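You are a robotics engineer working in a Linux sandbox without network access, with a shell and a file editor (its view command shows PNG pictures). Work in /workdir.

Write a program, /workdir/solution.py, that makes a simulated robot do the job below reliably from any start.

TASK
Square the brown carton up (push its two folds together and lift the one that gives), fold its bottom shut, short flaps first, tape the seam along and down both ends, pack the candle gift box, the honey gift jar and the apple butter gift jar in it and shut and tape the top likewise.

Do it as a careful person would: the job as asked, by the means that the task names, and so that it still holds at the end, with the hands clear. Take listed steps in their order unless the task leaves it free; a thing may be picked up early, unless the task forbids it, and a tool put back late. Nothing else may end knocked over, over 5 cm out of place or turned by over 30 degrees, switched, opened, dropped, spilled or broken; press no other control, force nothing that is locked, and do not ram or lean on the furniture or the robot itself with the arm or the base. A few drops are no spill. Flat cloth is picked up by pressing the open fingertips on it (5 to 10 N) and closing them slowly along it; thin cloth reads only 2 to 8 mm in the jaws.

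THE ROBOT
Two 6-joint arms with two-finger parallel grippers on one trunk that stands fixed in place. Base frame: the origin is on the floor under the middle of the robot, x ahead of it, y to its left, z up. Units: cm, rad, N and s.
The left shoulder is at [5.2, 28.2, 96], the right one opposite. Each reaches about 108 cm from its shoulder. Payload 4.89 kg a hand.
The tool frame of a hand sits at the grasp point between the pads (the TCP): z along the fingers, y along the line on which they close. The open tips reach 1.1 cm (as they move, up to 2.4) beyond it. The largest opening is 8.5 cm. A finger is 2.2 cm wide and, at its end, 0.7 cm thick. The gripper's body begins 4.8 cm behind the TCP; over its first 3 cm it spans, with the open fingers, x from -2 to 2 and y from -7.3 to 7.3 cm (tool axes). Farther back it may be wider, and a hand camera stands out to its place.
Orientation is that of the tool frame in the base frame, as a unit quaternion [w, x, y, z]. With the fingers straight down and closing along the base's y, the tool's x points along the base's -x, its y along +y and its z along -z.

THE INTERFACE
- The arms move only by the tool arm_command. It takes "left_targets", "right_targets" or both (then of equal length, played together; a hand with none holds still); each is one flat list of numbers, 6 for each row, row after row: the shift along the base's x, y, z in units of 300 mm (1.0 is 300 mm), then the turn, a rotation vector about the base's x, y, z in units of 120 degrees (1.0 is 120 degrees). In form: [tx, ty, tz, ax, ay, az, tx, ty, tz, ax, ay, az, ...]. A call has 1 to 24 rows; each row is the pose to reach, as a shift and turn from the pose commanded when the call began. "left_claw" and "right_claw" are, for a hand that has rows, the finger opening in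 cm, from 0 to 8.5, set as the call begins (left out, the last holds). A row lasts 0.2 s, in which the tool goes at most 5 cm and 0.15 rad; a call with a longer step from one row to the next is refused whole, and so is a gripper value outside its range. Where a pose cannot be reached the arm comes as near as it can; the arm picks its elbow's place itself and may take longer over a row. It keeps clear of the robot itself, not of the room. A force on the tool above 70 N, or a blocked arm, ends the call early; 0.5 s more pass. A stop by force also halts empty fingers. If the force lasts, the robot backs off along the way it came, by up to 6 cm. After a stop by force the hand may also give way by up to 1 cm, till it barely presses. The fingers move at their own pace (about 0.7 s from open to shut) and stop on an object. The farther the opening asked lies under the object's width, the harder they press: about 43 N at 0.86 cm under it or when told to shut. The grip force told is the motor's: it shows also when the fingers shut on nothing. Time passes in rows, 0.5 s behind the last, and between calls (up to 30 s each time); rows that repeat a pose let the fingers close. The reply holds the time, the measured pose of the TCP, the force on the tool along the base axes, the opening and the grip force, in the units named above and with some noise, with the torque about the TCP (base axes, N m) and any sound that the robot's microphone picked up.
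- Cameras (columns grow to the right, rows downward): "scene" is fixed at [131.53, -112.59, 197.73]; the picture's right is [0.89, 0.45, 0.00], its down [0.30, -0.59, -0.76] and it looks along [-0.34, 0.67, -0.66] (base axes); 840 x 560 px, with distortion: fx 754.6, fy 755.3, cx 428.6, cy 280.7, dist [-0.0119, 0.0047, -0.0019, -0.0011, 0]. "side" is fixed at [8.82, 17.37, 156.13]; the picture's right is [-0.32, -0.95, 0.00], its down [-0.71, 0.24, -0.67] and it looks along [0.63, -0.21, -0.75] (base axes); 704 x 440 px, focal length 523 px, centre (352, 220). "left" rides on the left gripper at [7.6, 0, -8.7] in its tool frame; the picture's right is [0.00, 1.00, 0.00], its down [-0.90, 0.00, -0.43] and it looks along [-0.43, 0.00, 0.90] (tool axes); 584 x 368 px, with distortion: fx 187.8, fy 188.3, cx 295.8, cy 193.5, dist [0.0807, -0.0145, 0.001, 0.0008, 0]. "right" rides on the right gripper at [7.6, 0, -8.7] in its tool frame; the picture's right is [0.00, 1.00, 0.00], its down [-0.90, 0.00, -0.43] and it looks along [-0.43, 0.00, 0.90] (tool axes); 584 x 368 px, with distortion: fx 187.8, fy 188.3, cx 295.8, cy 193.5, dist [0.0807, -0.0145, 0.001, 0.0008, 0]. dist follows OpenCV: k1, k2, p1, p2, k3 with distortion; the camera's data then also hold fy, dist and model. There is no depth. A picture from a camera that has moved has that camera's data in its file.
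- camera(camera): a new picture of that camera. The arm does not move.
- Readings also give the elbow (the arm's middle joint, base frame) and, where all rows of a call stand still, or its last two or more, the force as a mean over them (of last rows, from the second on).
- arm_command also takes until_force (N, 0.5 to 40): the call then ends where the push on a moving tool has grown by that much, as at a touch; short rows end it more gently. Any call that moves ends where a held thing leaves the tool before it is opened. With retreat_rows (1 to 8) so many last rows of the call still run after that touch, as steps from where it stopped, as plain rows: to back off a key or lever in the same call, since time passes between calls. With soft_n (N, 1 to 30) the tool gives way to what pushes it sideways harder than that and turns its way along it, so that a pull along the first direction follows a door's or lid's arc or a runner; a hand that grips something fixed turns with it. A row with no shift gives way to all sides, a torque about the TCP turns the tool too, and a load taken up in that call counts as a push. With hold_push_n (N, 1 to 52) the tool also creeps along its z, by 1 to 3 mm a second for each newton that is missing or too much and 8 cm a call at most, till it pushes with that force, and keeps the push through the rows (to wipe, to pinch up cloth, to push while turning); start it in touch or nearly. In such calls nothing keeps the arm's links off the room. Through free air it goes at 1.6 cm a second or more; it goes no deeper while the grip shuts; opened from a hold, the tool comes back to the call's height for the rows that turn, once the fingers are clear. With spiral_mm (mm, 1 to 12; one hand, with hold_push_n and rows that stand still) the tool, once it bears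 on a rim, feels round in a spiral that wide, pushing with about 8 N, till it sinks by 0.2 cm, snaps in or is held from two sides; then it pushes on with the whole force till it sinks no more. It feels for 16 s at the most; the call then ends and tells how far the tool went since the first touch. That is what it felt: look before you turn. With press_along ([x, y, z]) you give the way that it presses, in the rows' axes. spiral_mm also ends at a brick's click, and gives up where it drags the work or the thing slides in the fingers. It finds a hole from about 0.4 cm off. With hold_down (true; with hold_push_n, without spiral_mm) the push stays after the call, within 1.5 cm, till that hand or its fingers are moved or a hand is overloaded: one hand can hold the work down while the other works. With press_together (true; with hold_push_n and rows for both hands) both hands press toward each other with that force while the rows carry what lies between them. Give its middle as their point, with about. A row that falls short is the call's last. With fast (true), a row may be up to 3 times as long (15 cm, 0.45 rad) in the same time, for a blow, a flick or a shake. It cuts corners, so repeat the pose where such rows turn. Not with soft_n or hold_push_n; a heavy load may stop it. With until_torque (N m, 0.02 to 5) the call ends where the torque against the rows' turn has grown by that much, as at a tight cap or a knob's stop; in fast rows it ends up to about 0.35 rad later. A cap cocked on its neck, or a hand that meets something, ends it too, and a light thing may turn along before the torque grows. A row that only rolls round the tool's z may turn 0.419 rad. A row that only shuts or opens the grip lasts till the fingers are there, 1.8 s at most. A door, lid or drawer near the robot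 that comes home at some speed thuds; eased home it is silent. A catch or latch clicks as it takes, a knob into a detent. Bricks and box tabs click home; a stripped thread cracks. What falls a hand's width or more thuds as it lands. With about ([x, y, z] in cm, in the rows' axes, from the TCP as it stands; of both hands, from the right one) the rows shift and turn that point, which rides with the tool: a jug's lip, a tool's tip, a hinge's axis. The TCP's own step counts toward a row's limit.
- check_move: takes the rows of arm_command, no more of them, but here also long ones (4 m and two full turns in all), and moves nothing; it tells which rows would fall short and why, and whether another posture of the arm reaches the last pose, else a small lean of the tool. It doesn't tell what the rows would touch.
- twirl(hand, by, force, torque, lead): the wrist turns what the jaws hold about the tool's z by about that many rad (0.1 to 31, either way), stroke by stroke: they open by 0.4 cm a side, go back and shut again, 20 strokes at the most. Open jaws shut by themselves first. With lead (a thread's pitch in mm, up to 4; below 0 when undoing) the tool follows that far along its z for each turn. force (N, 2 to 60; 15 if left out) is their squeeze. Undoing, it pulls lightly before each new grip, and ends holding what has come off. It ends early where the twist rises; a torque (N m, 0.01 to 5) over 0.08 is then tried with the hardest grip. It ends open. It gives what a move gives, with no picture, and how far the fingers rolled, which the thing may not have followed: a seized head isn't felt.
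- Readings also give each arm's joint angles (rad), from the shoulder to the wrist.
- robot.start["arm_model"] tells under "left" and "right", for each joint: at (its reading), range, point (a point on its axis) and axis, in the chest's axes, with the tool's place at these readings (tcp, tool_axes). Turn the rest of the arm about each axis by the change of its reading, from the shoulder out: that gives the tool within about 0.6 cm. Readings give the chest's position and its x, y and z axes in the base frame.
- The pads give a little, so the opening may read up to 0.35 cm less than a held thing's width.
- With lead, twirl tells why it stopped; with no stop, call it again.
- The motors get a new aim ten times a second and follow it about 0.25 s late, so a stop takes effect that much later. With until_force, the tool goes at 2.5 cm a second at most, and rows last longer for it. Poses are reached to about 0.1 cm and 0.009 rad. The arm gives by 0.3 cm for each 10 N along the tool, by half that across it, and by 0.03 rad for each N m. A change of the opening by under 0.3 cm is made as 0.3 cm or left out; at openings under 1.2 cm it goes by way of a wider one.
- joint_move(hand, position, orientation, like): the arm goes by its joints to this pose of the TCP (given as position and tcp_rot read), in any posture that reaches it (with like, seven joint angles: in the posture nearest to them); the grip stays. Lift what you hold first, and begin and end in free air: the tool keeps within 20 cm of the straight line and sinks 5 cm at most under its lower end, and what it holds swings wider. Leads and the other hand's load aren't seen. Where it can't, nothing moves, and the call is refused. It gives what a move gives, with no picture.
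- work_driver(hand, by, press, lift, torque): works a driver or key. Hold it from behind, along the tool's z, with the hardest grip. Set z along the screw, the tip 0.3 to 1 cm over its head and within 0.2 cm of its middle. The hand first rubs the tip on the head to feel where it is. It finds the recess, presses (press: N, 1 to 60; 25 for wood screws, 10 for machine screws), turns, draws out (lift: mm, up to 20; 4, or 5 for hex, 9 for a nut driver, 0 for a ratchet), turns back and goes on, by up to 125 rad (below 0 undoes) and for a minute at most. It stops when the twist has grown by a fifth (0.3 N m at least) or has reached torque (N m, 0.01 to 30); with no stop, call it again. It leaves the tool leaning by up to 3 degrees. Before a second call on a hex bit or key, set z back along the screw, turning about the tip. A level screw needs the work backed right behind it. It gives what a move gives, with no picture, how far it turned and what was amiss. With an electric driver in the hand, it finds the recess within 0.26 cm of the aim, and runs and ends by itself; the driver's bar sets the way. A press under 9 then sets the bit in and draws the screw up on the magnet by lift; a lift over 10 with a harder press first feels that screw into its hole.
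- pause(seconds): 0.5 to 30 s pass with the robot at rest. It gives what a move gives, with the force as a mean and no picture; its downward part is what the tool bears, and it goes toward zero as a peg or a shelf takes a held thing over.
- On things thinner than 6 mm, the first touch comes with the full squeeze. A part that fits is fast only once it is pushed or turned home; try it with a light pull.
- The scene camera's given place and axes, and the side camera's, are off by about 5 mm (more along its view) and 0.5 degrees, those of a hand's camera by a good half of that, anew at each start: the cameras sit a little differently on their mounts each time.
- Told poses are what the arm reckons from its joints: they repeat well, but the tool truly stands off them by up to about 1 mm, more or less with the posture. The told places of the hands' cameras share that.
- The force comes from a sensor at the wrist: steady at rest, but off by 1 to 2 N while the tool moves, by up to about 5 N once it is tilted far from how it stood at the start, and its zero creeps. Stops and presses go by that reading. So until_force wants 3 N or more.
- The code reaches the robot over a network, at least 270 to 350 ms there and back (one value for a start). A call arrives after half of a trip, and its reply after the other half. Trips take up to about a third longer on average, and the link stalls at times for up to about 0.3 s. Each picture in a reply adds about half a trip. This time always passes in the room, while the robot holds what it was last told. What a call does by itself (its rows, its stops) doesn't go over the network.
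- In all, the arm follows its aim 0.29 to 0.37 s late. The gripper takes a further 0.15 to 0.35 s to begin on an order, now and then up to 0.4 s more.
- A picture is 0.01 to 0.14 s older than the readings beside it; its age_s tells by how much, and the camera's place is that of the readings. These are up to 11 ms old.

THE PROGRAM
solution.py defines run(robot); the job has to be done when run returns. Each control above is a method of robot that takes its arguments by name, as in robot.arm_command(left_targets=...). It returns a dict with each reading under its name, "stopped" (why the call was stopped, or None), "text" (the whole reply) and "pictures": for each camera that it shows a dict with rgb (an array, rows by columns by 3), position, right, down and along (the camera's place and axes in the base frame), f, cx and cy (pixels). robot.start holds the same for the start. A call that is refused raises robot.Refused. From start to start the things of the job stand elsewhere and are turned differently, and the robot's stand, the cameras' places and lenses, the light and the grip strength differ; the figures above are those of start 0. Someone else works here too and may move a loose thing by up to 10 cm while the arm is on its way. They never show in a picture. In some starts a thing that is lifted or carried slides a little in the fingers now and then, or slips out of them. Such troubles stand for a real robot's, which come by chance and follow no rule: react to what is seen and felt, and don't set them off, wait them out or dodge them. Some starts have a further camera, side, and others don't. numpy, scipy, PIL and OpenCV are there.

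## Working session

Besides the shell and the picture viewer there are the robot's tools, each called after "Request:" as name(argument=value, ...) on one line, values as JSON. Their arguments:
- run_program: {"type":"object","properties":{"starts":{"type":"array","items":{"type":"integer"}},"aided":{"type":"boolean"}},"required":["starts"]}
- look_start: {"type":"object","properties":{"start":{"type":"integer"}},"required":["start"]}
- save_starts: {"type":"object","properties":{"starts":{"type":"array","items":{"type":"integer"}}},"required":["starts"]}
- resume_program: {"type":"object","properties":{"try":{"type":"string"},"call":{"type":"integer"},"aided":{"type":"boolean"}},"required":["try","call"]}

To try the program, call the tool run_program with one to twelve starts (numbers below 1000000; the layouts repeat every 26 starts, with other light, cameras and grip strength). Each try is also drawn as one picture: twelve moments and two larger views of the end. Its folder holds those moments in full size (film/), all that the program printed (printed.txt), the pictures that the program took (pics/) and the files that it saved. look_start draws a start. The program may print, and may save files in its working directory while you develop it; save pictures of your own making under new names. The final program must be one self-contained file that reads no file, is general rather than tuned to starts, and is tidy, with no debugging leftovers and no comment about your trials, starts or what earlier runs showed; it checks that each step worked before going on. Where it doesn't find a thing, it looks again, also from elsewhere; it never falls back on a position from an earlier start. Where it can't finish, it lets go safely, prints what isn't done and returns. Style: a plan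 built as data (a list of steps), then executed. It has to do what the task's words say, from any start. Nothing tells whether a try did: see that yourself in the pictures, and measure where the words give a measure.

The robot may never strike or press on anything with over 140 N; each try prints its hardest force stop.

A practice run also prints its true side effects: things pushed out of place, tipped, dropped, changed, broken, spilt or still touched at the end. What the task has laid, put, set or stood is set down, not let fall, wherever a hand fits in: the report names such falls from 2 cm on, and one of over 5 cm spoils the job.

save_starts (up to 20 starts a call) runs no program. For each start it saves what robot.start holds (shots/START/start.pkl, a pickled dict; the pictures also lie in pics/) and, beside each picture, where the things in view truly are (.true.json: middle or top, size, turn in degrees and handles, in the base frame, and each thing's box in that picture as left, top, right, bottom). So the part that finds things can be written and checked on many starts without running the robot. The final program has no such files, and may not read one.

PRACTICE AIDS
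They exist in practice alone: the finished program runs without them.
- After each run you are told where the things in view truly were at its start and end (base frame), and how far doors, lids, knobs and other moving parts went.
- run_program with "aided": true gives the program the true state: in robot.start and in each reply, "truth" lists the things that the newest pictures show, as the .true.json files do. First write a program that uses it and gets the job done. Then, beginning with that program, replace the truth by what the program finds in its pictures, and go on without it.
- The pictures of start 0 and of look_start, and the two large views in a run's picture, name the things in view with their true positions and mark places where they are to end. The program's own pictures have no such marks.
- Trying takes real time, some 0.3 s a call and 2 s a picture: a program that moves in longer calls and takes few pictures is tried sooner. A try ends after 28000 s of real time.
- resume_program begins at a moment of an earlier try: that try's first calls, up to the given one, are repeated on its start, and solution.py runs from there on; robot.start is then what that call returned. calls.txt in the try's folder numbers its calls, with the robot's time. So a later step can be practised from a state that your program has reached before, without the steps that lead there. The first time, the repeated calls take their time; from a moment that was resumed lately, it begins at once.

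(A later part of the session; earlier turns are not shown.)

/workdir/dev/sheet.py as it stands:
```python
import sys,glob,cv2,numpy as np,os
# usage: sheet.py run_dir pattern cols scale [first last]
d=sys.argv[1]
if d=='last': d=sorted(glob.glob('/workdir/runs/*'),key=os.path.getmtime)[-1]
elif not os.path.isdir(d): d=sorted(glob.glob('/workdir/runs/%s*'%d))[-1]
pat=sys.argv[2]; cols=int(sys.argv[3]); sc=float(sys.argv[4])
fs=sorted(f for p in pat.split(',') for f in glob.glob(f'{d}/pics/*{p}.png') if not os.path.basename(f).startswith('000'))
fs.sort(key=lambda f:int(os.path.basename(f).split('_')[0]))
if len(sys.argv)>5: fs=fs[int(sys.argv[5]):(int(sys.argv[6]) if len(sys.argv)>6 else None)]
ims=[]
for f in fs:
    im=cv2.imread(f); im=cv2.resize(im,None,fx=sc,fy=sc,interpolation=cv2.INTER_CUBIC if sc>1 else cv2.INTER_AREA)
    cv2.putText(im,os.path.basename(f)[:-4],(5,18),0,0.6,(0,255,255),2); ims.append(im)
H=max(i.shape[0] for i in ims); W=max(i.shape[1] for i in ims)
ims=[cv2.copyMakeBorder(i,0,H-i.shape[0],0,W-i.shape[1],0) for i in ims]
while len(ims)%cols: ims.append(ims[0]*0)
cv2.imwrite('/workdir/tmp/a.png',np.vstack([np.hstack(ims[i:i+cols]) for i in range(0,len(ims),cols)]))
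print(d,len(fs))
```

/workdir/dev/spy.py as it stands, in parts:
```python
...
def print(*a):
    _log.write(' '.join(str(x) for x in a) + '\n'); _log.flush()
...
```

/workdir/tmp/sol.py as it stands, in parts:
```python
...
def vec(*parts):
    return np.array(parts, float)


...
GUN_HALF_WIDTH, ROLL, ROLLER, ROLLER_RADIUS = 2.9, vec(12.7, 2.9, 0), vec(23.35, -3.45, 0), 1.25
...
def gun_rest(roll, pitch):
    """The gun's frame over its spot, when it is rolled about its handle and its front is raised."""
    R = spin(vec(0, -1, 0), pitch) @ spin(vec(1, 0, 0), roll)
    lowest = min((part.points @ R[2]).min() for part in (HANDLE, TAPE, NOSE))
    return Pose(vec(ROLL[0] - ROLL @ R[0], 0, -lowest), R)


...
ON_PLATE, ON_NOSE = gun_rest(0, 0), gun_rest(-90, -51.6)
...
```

```bash
cd /workdir; cat dev/spy.py; cat tmp/sheet.py; cat tmp/st.py; grep -n "" runs/096*/log.txt | cut -c1-170 | sed -n '1,400p' | grep -v "^.*arm_command" | head -150
```

```text
# ======== development only
import json, traceback, time as _time, builtins
_log = open('log.txt', 'w')
def print(*a):
    _log.write(' '.join(str(x) for x in a) + '\n'); _log.flush()
TRUTH = {}; NOW = set(); CLOCK = [0, 0]
OPT = globals().get('OPT', {})
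class Spy:
    def __init__(s, robot):
        s.r = robot; s.Refused = robot.Refused; s.start = dict(robot.start); s.note(robot.start)
        if OPT.get('noside', False): s.start['pictures'] = {k: v for k, v in s.start['pictures'].items() if k != 'side'}
        s.tl = open('truth.jsonl', 'w'); s.fl = open('forces.txt', 'w')
    def note(s, r):
        t = r.get('truth')
        if t:
            NOW.clear()
            for k in (t['things'] if isinstance(t, dict) else t): TRUTH[k['name']] = k; NOW.add(k['name'])
        CLOCK[0] = r.get('t', CLOCK[0])
    def __getattr__(s, name):
        def call(**kw):
            CLOCK[1] += 1
            r = getattr(s.r, name)(**kw); s.note(r)
            if name == 'camera':
                s.tl.write(json.dumps([CLOCK[1], kw['camera'], r.get('truth')]) + '\n'); s.tl.flush()
            else:
                who = [f.name for f in traceback.extract_stack() if f.name not in ('call', 'play', 'move', 'run', 'attempt', '<module>', 'wrapped', 'shift')][-2:]
                s.fl.write('%d %.0f %s ' % (CLOCK[1], r['t'], '.'.join(who)) + ' '.join('%s %s F%s w%.1f g%.0f' % (h[0], np.round(JOB.planner.work.local(vec(*r[h + '_position'])) if JOB.planner.work else r[h + '_position'], 1), np.round((JOB.planner.work.axes if JOB.planner.work else np.eye(3)) @ r[h + '_contact_force']).astype(int), r[h + '_grip_width'], r[h + '_grip_force']) for h in HANDS) + ' ' + str(r['stopped'] or '')[:60] + ' '.join(re.findall(r'heard:.*', r['text'])) + '\n'); s.fl.flush()
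                extra = [l for l in r['text'].split('\n') if 'out of reach' in l or 'thud' in l or 'snap' in l]
                if r['stopped'] and 'changed' not in r['stopped']: extra.append(r['stopped'])
                if r['stopped'] and 'left the tool' in r['stopped']: extra = ['SLIP z %.0f %.0f' % (r['left_position'][2] - 74, r['right_position'][2] - 74)] + extra[:-1]
                if extra and extra != ['heard: snap']: print('   !!', CLOCK[1], '.'.join(who), [e[:110] for e in extra])
                big = max(norm(r[h + '_contact_force']) for h in HANDS)
                if big > 30 and 'open_up' not in who: print('   force', CLOCK[1], '.'.join(who), round(big))
            return r
        return call
def tflaps(side):
    return [round(TRUTH.get('brown carton %s %s flap' % (s, side), {}).get('now', -999)) for s in ('left', 'right', 'front', 'back')]
def carton_truth(kind):
    c = TRUTH.get('brown carton')
    if not c: return None
    sp = Spot(*c['centre'][:2], c['yaw'])
    if kind is FLAT: return sp.step(7.5)
    if kind is TUBE: return sp
    b = TRUTH.get('brown carton back wall'); l = TRUTH.get('brown carton left wall'); r = TRUTH.get('brown carton right wall')
    for a, bb, along in ((l, r, 0), (c, b, 90)):
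        if a and bb and a['name'] in NOW and bb['name'] in NOW and not (along and kind is LYING):
            d = vec(*bb['centre']) - a['centre']
            return Spot(*((vec(*bb['centre']) + a['centre']) / 2)[:2], bearing(d) + along)
def err(m):
    t = None
    if m.kind.name == 'carton': t = carton_truth(m.kind)
    elif m.kind.name == GUN.name and 'red tape gun' in NOW:
        g = TRUTH['red tape gun']; t = Spot(*g['handles'][0][:2], g['yaw'])
    elif m.kind.name in TRUTH: t = Spot(*TRUTH[m.kind.name]['centre'][:2], TRUTH[m.kind.name]['yaw'])
    e = '' if t is None else 'err %.1f %.1f %.0f' % (*m.spot.local(t.p)[:2], wrap(t.yaw - m.spot.yaw, 180) if m.kind.period else 0)
    if m.kind.name == GUN.name and t: e += ' tilt %s' % g.get('tilt')
    if 'gift' in m.kind.name and t: e += ' tilt %s' % TRUTH[m.kind.name].get('tilt')
    if m.kind is TUBE: e += ' wall %s' % TRUTH.get('brown carton right wall', {}).get('now')
    if m.kind is BOTTOM_UP or m.kind is UPRIGHT: e += ' %s' % tflaps('bottom' if m.kind is BOTTOM_UP else 'top')
    return e
KN = {id(FLAT): 'flat', id(TUBE): 'tube', id(LYING): 'lying', id(BOTTOM_UP): 'botup', id(UPRIGHT): 'upright', id(GUN): 'gun', id(GUN_PLATE_UP): 'gun-plate', id(GUN_ON_EDGE): 'gun-edge', id(GUN_ON_NOSE): 'gun-nose'}
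def show(m): return '%s %.1f %.1f %.0f %s s%.2f%s %s' % (KN.get(id(m.kind), m.kind.name[:6] + ('-lying' if 'jar' in m.kind.name and m.kind.period else '')), *m.spot.p[:2], wrap(m.spot.yaw), [round(x) for x in m.extras] or '', m.score, '' if m.sound else '!', err(m))
_keep = Eyes.keep
def keep(s, m):
    if m.sound: print('   see', CLOCK[1], show(m))
    _keep(s, m)
Eyes.keep = keep
_seek = Eyes.seek
def seek(s, views, *kinds):
    ok = _seek(s, views, *kinds)
    if not ok or len(s.known) == 5: print('   seek', CLOCK[1], kinds[0].name, ok)
    return ok
Eyes.seek = seek
_follow = TapeGun.follow
def follow(s):
    ok = _follow(s)
    if s.slide.any() or not ok: print('   hold', CLOCK[1], (s.grip.p - GUN_GRIP.p).round(1), 'pitch %.1f' % (5 * s.slide[3]), ok)
    return ok
TapeGun.follow = follow
for _n in ('drag', 'tip', 'flip'):
    def _w(name, f):
        def wrapped(s, *a):
            print('   do', CLOCK[1], name); return f(s, *a)
        setattr(TapeGun, name, wrapped)
    _w(_n, getattr(TapeGun, _n))
_choose = Planner.choose
def choose(s):
    try: _choose(s)
    finally: print('   square %.0f %.0f %.0f m%.1f work %.0f %.0f %.0f m%.1f' % (*s.square.p[:2], s.square.yaw, s.squaring_margins(s.square).min(), *s.work.p[:2], s.work.yaw, s.making_margins(s.work).min()))
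Planner.choose = choose
_attempt = Job.attempt
def attempt(s, step):
    print('==', step.what, 'call', CLOCK[1], 't %.0f' % CLOCK[0])
    if OPT.get('until') == step.what: return False
    return _attempt(s, step)
Job.attempt = attempt
_init = Job.__init__
def init(s, robot):
    global JOB
    JOB = s; _init(s, robot)
Job.__init__ = init
_run = run
def run(robot):
    try: _run(Spy(robot))
    except Exception: print(traceback.format_exc()[-700:])
import pickle, glob
def _kinds(): return [k for k in globals().values() if isinstance(k, Kind)]
def _sp(s): return s and (s.p[0], s.p[1], s.yaw)
def _ps(t): return t and Spot(*t)
def dump(j, what):
    ks = _kinds(); p = j.planner
    pickle.dump(dict(what=what, bench={k: v for k, v in j.bench.__dict__.items() if k != 'roofs'}, known={n: (([k is m.kind for k in ks] + [k.name == n for k in ks]).index(True) % len(ks), _sp(m.spot), m.extras) for n, m in j.eyes.known.items()},
                     plan=(_sp(p.square), _sp(p.work), p.busy), home=_sp(j.gun.home), origin=_sp(getattr(j.gun, 'origin', None))), open('state_%d.pkl' % CLOCK[1], 'wb'))
def restore(j):
    t, c = OPT['resume']; ks = _kinds()
    c0, f = max((n, f) for f in glob.glob('/workdir/runs/%s*/state_*.pkl' % t) for n in [int(f.split('_')[-1][:-4])] if n <= OPT.get('state', c))
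    d = pickle.load(open(f, 'rb'))
    j.bench.__dict__.update(d['bench']); CLOCK[1] = c
    for n, (k, s, e) in d['known'].items(): j.eyes.known[n] = Match(ks[k], _ps(s), e, 0, False)
    j.planner.square, j.planner.work, j.planner.busy = _ps(d['plan'][0]), _ps(d['plan'][1]), d['plan'][2]
    j.gun.home = _ps(d['home'])
    if OPT.get('dropped'): j.gun.home = j.gun.home or j.eyes.spot(GUN); j.bench.note(GUN.name, None); j.arms.lost[GUN.name] = 'right', Spot(*j.arms.aim['right'].p[:2]).p
    return d['what']
_attempt2 = Job.attempt
def attempt2(s, step):
    if OPT.get('resume'):
        if 'what' not in OPT: OPT['what'] = restore(s)
        if step.what != OPT['what']: return True
        del OPT['resume']
        if 'experiment' in globals(): experiment(s); return False
    dump(s, step.what)
    return _attempt2(s, step)
Job.attempt = attempt2
_inside = Gifts.look_inside
def inside(s, *a):
    lies = _inside(s, *a); how = HANDLING[a[1].name]
    print('   in carton', CLOCK[1], lies and (a[2].local(lies.p) - (how.place[0], how.place[1] - how.offset, 0)).round(1), lies and round(wrap(lies.yaw - a[2].yaw - 90, 180)), lies and misplaced(a[1], a[2], lies)); return lies
Gifts.look_inside = inside
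_free = Arms.free_route
def free(s, goals):
    first = s.clearance({h: joints(h, s.aim[h])[0] for h in HANDS}, goals)
    if first[1] < -0.3: print('   tight start', CLOCK[1], '.'.join([f.name for f in traceback.extract_stack()][-4:-1]), first.round(1))
    return _free(s, goals)
Arms.free_route = free
_play = Arms.play
def play(s, paths, *a, **k):
    try: return _play(s, paths, *a, **k)
    except Trouble as t:
        if 'out of reach' in str(t):
            print('   text', [l for l in s.reply['text'].split('\n') if 'reach' in l or 'joint ' in l])
            for h, p in paths.items():
                for q in p[::max(1, len(p) // 5)] + p[-1:]: print('     ', h, q.p.round(1), joints(h, q)[0].round(2), round(joints(h, q)[1], 1))
        raise
Arms.play = play
import sys,glob,cv2,numpy as np
d='/workdir/runs/'+sys.argv[1]+'/pics/'; ims=[]
for n in sys.argv[2:]:
    f=glob.glob(d+'%03d_*.png'%int(n))[0]; im=cv2.resize(cv2.imread(f),(380,240),interpolation=cv2.INTER_AREA)
    cv2.putText(im,n,(2,14),0,.5,(0,255,255),1); ims.append(im)
while len(ims)%4: ims.append(ims[0]*0)
cv2.imwrite('/workdir/tmp/a.png',np.vstack([np.hstack(ims[i:i+4]) for i in range(0,len(ims),4)]))
from sol import *
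import sol,pickle,glob,time,sys
class R:
    def __init__(s,d): s.start=d
def load(f):
    j=Job(R(pickle.load(open('/workdir/shots/0/start.pkl','rb'))))
    ks=[k for k in vars(sol).values() if isinstance(k,Kind)]
    d=pickle.load(open(f,'rb')); P=lambda t:t and Spot(*t)
    j.bench.__dict__.update(d['bench'])
    for n,(k,s,e) in d['known'].items(): j.eyes.known[n]=Match(ks[k],P(s),e,0,False)
    j.planner.square,j.planner.work,j.planner.busy=P(d['plan'][0]),P(d['plan'][1]),d['plan'][2]
    j.gun.home=P(d['home']); return j
def S(s): return '(%.0f %.0f %.0f)'%(*s.p[:2],wrap(s.yaw))
1:== tape the bottom call 186 t 514
2:   see 188 botup 66.8 -4.5 -46 [12, 76, 58, 53] s423.55  [-999, -999, -999, -999]
3:   see 192 gun 115.7 -24.5 129  s223.23 
4:   seek 192 tape gun True
5:   see 195 botup 66.6 -4.3 -46 [31, 76, 58, 52] s835.17  [-999, -999, -999, -999]
6:   see 199 gun 115.8 -24.4 129  s206.84 
7:   do 200 drag
8:   see 212 gun 114.6 -21.2 127  s214.91 
9:   see 216 gun 114.6 -21.2 127  s210.68 
10:   do 217 drag
11:   see 230 gun 102.2 -33.3 135  s229.13 
12:   see 234 gun 102.2 -33.3 135  s237.23 
13:   do 235 drag
14:   see 247 gun 106.1 -30.6 106  s221.49 
15:   see 251 gun 106.1 -30.5 106  s225.20 
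16:   do 252 drag
17:   see 264 gun 95.4 -23.4 96  s267.98 
18:   seek 264 tape gun True
19:   see 268 gun 95.4 -23.5 96  s251.80 
20:   do 269 drag
21:   see 281 gun 93.3 -19.9 96  s260.04 
22:   see 283 gun 93.3 -20.2 96  s127.10 
23:   see 291 botup 66.9 -4.4 -46 [-5, 80, 57, 55] s421.86  [-999, -999, -999, -999]
24:tape the bottom: a pose is out of reach
25:letting go: a pose is out of reach
26:   see 358 botup 66.4 -5.1 -50 [90, 90, 90, 90] s418.16  [-999, -999, -999, -999]
27:   see 362 gun-edge 94.7 -44.3 118  s102.26 
28:   seek 362 tape gun True
29:   tight start 362 look_over.look_from.travel [41.5 -5.9]
30:tape the bottom: the tape gun has slipped from the right hand
31:   see 368 gun-edge 96.0 -29.5 141  s330.78 
32:   see 372 gun-edge 96.2 -29.6 142  s316.71 
33:   do 373 drag
34:   tight start 380 look_over.look_from.travel [41.6 -6. ]
35:   see 385 gun-edge 95.9 -29.3 142  s320.50 
36:   see 389 gun-edge 96.2 -29.6 142  s320.27 
37:   do 390 drag
38:   tight start 397 look_over.look_from.travel [41.6 -6. ]
39:   see 402 gun-edge 96.1 -29.6 143  s324.16 
40:   see 406 gun-edge 96.1 -29.6 142  s315.43 
41:   do 407 drag
42:   tight start 414 look_over.look_from.travel [41.6 -6. ]
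43:   see 419 gun-edge 95.9 -29.4 142  s318.62 
44:   see 423 gun-edge 96.1 -29.6 142  s314.02 
45:   do 424 drag
46:   tight start 431 look_over.look_from.travel [41.6 -6. ]
47:   see 436 gun-edge 96.0 -29.4 142  s318.37 
48:   see 440 gun-edge 96.1 -29.6 142  s315.02 
49:   do 441 drag
50:   tight start 448 look_over.look_from.travel [41.6 -6.1]
51:   see 453 gun-edge 96.1 -29.5 143  s323.08 
52:   see 457 gun-edge 96.1 -29.6 142  s315.24 
53:   do 458 drag
54:   tight start 465 look_over.look_from.travel [41.6 -6. ]
55:   see 470 gun-edge 95.9 -29.4 142  s319.63 
56:   see 474 gun-edge 96.1 -29.6 142  s310.85 
57:   do 475 drag
58:   tight start 482 look_over.look_from.travel [41.6 -6. ]
59:   see 487 gun-edge 95.8 -29.3 142  s318.22 
60:   see 491 gun-edge 96.0 -29.5 142  s315.43 
61:   do 492 drag
62:   tight start 499 look_over.look_from.travel [41.6 -6. ]
63:   see 504 gun-edge 95.8 -29.3 142  s319.11 
64:   see 508 gun-edge 96.0 -29.5 142  s312.55 
65:   do 509 drag
66:   tight start 516 look_over.look_from.travel [41.6 -6.1]
67:   see 521 gun-edge 95.8 -29.3 142  s319.13 
68:   see 525 gun-edge 96.0 -29.5 142  s313.54 
69:   do 526 drag
70:   tight start 533 look_over.look_from.travel [41.6 -6. ]
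71:   see 538 gun-edge 95.8 -29.3 142  s317.45 
72:   see 542 gun-edge 96.0 -29.5 142  s315.82 
73:   do 543 drag
74:   tight start 550 look_over.look_from.travel [41.6 -6.1]
75:   see 555 gun-edge 95.8 -29.3 142  s320.12 
76:   see 559 gun-edge 96.0 -29.5 142  s311.97 
77:   do 560 drag
78:tape the bottom: the tape gun does not come to lie where it can be taken
79:   see 573 gun-edge 95.7 -29.3 142  s318.42 
80:   see 577 gun-edge 95.9 -29.5 142  s310.61 
81:   do 578 drag
82:   tight start 585 look_over.look_from.travel [41.6 -6.1]
83:   see 590 gun-edge 95.7 -29.3 142  s317.68 
84:   see 594 gun-edge 95.9 -29.5 142  s311.92 
85:   do 595 drag
86:   tight start 602 look_over.look_from.travel [41.6 -6.1]
87:   see 607 gun-edge 95.7 -29.3 142  s318.00 
88:   see 611 gun-edge 95.8 -29.5 142  s307.95 
89:   do 612 drag
90:   tight start 619 look_over.look_from.travel [41.6 -6. ]
91:   see 624 gun-edge 95.6 -29.3 142  s319.07 
92:   see 628 gun-edge 95.8 -29.5 142  s307.08 
93:   do 629 drag
94:   tight start 636 look_over.look_from.travel [41.6 -6.1]
95:   see 641 gun-edge 95.5 -29.1 142  s319.57 
96:   see 645 gun-edge 95.7 -29.3 142  s305.73 
97:   do 646 drag
98:   tight start 653 look_over.look_from.travel [41.6 -1.1]
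99:   see 658 gun-edge 95.5 -29.2 141  s326.31 
100:   see 662 gun-edge 95.7 -29.3 142  s306.02 
101:   do 663 drag
102:   tight start 670 look_over.look_from.travel [41.6 -1.1]
103:   see 675 gun-edge 95.5 -29.2 141  s325.73 
104:   see 679 gun-edge 95.7 -29.4 142  s305.82 
105:   do 680 drag
106:   tight start 687 look_over.look_from.travel [41.6 -1.1]
107:   see 692 gun-edge 95.5 -29.2 141  s325.90 
108:   see 696 gun-edge 95.6 -29.3 142  s305.45 
109:   do 697 drag
110:   tight start 704 look_over.look_from.travel [41.6 -1.1]
111:   see 709 gun-edge 95.5 -29.2 141  s324.88 
112:   see 713 gun-edge 95.6 -29.3 142  s301.83 
113:   do 714 drag
114:   tight start 721 look_over.look_from.travel [41.6 -1.1]
115:   see 726 gun-edge 95.4 -29.1 141  s325.19 
116:   see 730 gun-edge 95.6 -29.3 142  s304.15 
117:   do 731 drag
118:   tight start 738 look_over.look_from.travel [41.6 -1.1]
119:   see 743 gun-edge 95.4 -29.2 141  s324.69 
120:   see 747 gun-edge 95.6 -29.3 142  s302.92 
121:   do 748 drag
122:   tight start 755 look_over.look_from.travel [41.6 -1.1]
123:   see 760 gun-edge 95.4 -29.1 141  s324.52 
124:   see 764 gun-edge 95.5 -29.3 142  s304.71 
125:   do 765 drag
126:tape the bottom: the tape gun does not come to lie where it can be taken
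127:   see 778 gun-edge 95.4 -29.1 141  s322.97 
128:   see 782 gun-edge 95.5 -29.2 142  s301.09 
129:   do 783 drag
130:   tight start 790 look_over.look_from.travel [41.6 -1.1]
131:   see 795 gun-edge 95.5 -29.2 142  s314.48 
132:   see 799 gun-edge 95.5 -29.3 142  s300.19 
133:   do 800 drag
134:   tight start 807 look_over.look_from.travel [41.7 -1.1]
135:   see 812 gun-edge 95.4 -29.2 142  s306.14 
136:   see 816 gun-edge 95.4 -29.2 142  s301.60 
137:   do 817 drag
138:   tight start 824 look_over.look_from.travel [41.7 -1.1]
139:   see 829 gun-edge 95.4 -29.2 142  s309.74 
140:   see 833 gun-edge 95.4 -29.2 142  s300.63 
141:   do 834 drag
142:   tight start 841 look_over.look_from.travel [41.7 -1.1]
143:   see 846 gun-edge 95.4 -29.1 142  s308.53 
144:   see 850 gun-edge 95.5 -29.2 142  s300.41 
145:   do 851 drag
146:   tight start 858 look_over.look_from.travel [41.7 -1.1]
147:   see 863 gun-edge 95.4 -29.1 142  s307.65 
148:   see 867 gun-edge 95.4 -29.1 142  s299.66 
149:   do 868 drag
150:   tight start 875 look_over.look_from.travel [41.7 -1.1]
```

```bash
cd /workdir; grep -E "^(37[0-9]|38[0-2]) " runs/096*/forces.txt | cut -c1-200; ls runs/096*/pics | grep -E "^(1[89][0-9]|200)_" | tr '\n' ' '; ls runs/096*/pics | grep png | head -50 | tr '\n' ' '; sed -n 110,200p src/3_sight.py | grep -n -i -A22 "ROLL\b" | head -70
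```

```text
371 948 look_from.travel l [-41.7  21.8  37.3] F[0 1 2] w8.5 g0 r [29.8  3.3 24.5] F[0 0 1] w8.5 g0 
373 952 make_ready.travel l [-42.1  24.1  34. ] F[0 0 2] w8.5 g0 r [29.8  3.3 24.5] F[ 0 -1  1] w8.5 g0 
374 958 drag.travel l [-42.1  24.1  34. ] F[0 0 2] w8.5 g0 r [41.   2.7 13.6] F[ 0 -1  2] w0.0 g24 
375 959 drag.travel l [-42.1  24.1  34. ] F[0 0 1] w8.5 g0 r [41.   2.7 13.7] F[ 0 -1  2] w0.0 g24 
376 961 make_ready.drag l [-42.1  24.1  34. ] F[0 0 2] w8.5 g0 r [42.2  3.5  7.7] F[0 0 1] w0.0 g25 
377 964 drag.feel l [-42.1  24.1  34. ] F[0 0 2] w8.5 g0 r [42.2  3.5  5.4] F[1 0 2] w0.0 g24 stopped in row 12 (right hand): the force on the tool change
378 966 make_ready.drag l [-42.2  24.1  34. ] F[0 0 2] w8.5 g0 r [42.2  3.5  5.4] F[-1 -1  7] w0.0 g24 
379 969 make_ready.drag l [-42.1  24.1  34. ] F[0 0 2] w8.5 g0 r [49.1 -0.6  5. ] F[0 0 1] w0.0 g25 
380 972 make_ready.drag l [-42.1  24.1  34. ] F[0 0 2] w8.5 g0 r [48.5 -0.9 12.8] F[1 0 1] w0.0 g25 
381 978 look_from.travel l [-42.1  24.1  34. ] F[0 0 2] w8.5 g0 r [29.6 -4.9 32.2] F[0 0 1] w8.5 g0 
382 979 look_from.travel l [-42.1  24.1  34. ] F[0 0 2] w8.5 g0 r [29.6 -4.9 32.3] F[0 0 1] w8.5 g0 
1001_right.png 1003_right.png 228_left.png 230_right.png 232_right.png 234_left.png 235_right.png 238_right.png 240_right.png 252_right.png 254_right.png 256_right.png 258_right.png 271_right.png 273_right.png 275_right.png 277_right.png 289_right.png 291_right.png 293_right.png 295_right.png 307_right.png 309_right.png 311_right.png 313_right.png 325_right.png 327_right.png 329_right.png 335_right.png 338_left.png 342_right.png 359_right.png 362_right.png 408_left.png 410_left.png 413_left.png 417_right.png 419_right.png 421_right.png 423_right.png 435_right.png 437_right.png 439_right.png 441_right.png 452_right.png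 454_right.png 456_right.png 459_right.png 470_right.png 472_right.png 
```

```bash
cd /workdir; python3 tmp/sheet.py 096_start135 417 419 421 423; grep -n -E "^(ROLL|ROLLER|HANDLE|HUB|TAPE|ON_|GUN|def gun_shape|def block|def drum)" -A3 src/3_sight.py | head -70
```

```text
191:def block(us, vs, zs):
192-    return np.array(list(itertools.product(us, vs, zs)), float)
193-
194-
195:def drum(u, v, radius, zs):
196-    return np.array([(u + radius * cos(a), v + radius * sin(a), z) for a in range(0, 360, 20) for z in zs])
197-
198-
--
251:GUN_HALF_WIDTH, ROLL, ROLLER, ROLLER_RADIUS = 2.9, vec(12.7, 2.9, 0), vec(23.35, -3.45, 0), 1.25
252:HUB = Part('red plastic', drum(*ROLL[:2], 3.8, (2.4,)))
253:HANDLE = Part('red plastic', block((-6.2, 6.9), (-1.0, 1.0), (-1.6, 1.6)))
254:TAPE = Part('tape', drum(*ROLL[:2], 5.65, (-2.4, 2.4)))
255-NOSE = Part('unseen', drum(*ROLLER[:2], 1.3, (-GUN_HALF_WIDTH, GUN_HALF_WIDTH)))
256-
257-
--
274:ON_PLATE, ON_NOSE = gun_rest(0, 0), gun_rest(-90, -51.6)
275:GUN = resting_gun(ON_PLATE, 0.33, HUB, HANDLE, TAPE, NOSE)
276:GUN_PLATE_UP = resting_gun(gun_rest(180, 0), 0.25, HANDLE._replace(points=np.minimum(HANDLE.points, 4.5)),
277-                           HUB._replace(points=beside_plate(HUB)), Part('shaded tape', beside_plate(TAPE)), NOSE)
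278:GUN_ON_EDGE = resting_gun(gun_rest(-90, 23), 0.25, HANDLE, TAPE, NOSE._replace(look='shaded tape'))
279:GUN_ON_NOSE = resting_gun(ON_NOSE, 0.25, HANDLE, TAPE, NOSE._replace(look='shaded tape'))
280:GUNS = (GUN, GUN_PLATE_UP, GUN_ON_EDGE, GUN_ON_NOSE)
281-
282-
```

View /workdir/tmp/a.png

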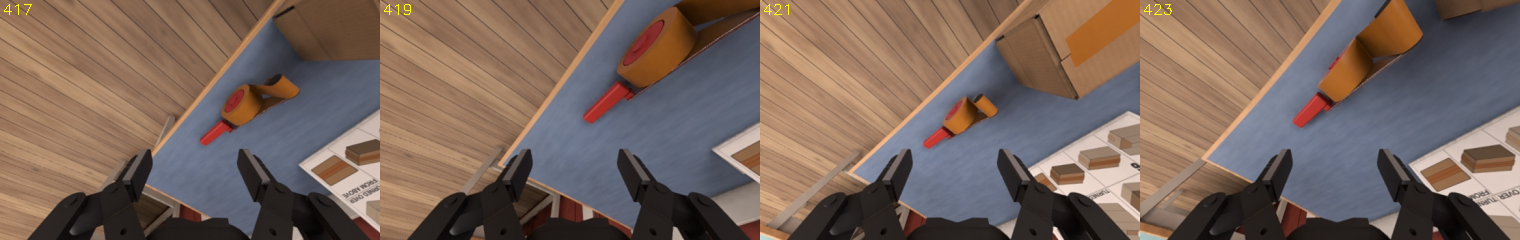

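```bash
cd /workdir; sed -n 258,282p src/3_sight.py; cat dev/ed.py; cd tmp; python3 - <<'E'
from sol import *
r=gun_rest(-90,23); print(r.p+r.R@ROLL, r.p+r.R@ROLLER, r.p+r.R@vec(-4,1,0))
r=ON_NOSE; print(r.p+r.R@ROLL)
E
cd ..; awk 'NR>=405 && NR<=420' runs/096*/calls.txt | cut -c1-120; head -3 runs/096*/calls.txt | cut -c1-200
```

```text
def gun_rest(roll, pitch):
    """The gun's frame over its spot, when it is rolled about its handle and its front is raised."""
    R = spin(vec(0, -1, 0), pitch) @ spin(vec(1, 0, 0), roll)
    lowest = min((part.points @ R[2]).min() for part in (HANDLE, TAPE, NOSE))
    return Pose(vec(ROLL[0] - ROLL @ R[0], 0, -lowest), R)


def resting_gun(rest, least, *parts):
    """The gun on the table, with the parts that are in sight then."""
    return Kind('tape gun', rigid(*(Part(part.look, rest.p + part.points @ rest.R.T) for part in parts)), 360, least)


def beside_plate(part):
    return part.points[part.points[:, 1] > ROLL[1]] * vec(1, 1, -1)


ON_PLATE, ON_NOSE = gun_rest(0, 0), gun_rest(-90, -51.6)
GUN = resting_gun(ON_PLATE, 0.33, HUB, HANDLE, TAPE, NOSE)
GUN_PLATE_UP = resting_gun(gun_rest(180, 0), 0.25, HANDLE._replace(points=np.minimum(HANDLE.points, 4.5)),
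                           HUB._replace(points=beside_plate(HUB)), Part('shaded tape', beside_plate(TAPE)), NOSE)
GUN_ON_EDGE = resting_gun(gun_rest(-90, 23), 0.25, HANDLE, TAPE, NOSE._replace(look='shaded tape'))
GUN_ON_NOSE = resting_gun(ON_NOSE, 0.25, HANDLE, TAPE, NOSE._replace(look='shaded tape'))
GUNS = (GUN, GUN_PLATE_UP, GUN_ON_EDGE, GUN_ON_NOSE)


def sub(f,*pairs):
    f=f if '.' in f else f+'.py'
    f='/workdir/src/'+f if not f.startswith('/') else f
    s=open(f).read()
    for a,b in zip(pairs[::2],pairs[1::2]):
        assert s.count(a)==1,(f,a,s.count(a))
        s=s.replace(a,b)
    open(f,'w').write(s)
def cut(f,a,b,new):
    f=f if '.' in f else f+'.py'
    f='/workdir/src/'+f
    s=open(f).read(); assert s.count(a)==1,(f,a,s.count(a))
    i=s.index(a); j=s.index(b,i+1) if b else len(s)
    open(f,'w').write(s[:i]+new+s[j:])
[1.27000000e+01 6.43929354e-16 5.63585911e+00] [ 2.00222340e+01 -7.66053887e-16  1.56423514e+01] [-3.41482020e+00  2.22044605e-16  8.59608483e-01]
[1.27000000e+01 6.43929354e-16 5.70154007e+00]
405 1030.6 s arm_command
406 1031.0 s camera
407 1034.2 s arm_command
408 1040.3 s arm_command
409 1041.6 s arm_command
410 1043.5 s arm_command
411 1046.7 s arm_command
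412 1047.9 s arm_command
413 1051.8 s arm_command
414 1054.0 s arm_command
415 1059.9 s arm_command
416 1061.3 s arm_command
417 1061.6 s camera
418 1064.0 s arm_command
419 1064.3 s camera
420 1069.1 s arm_command
1 0.2 s camera
2 0.9 s camera
3 1.5 s camera
```

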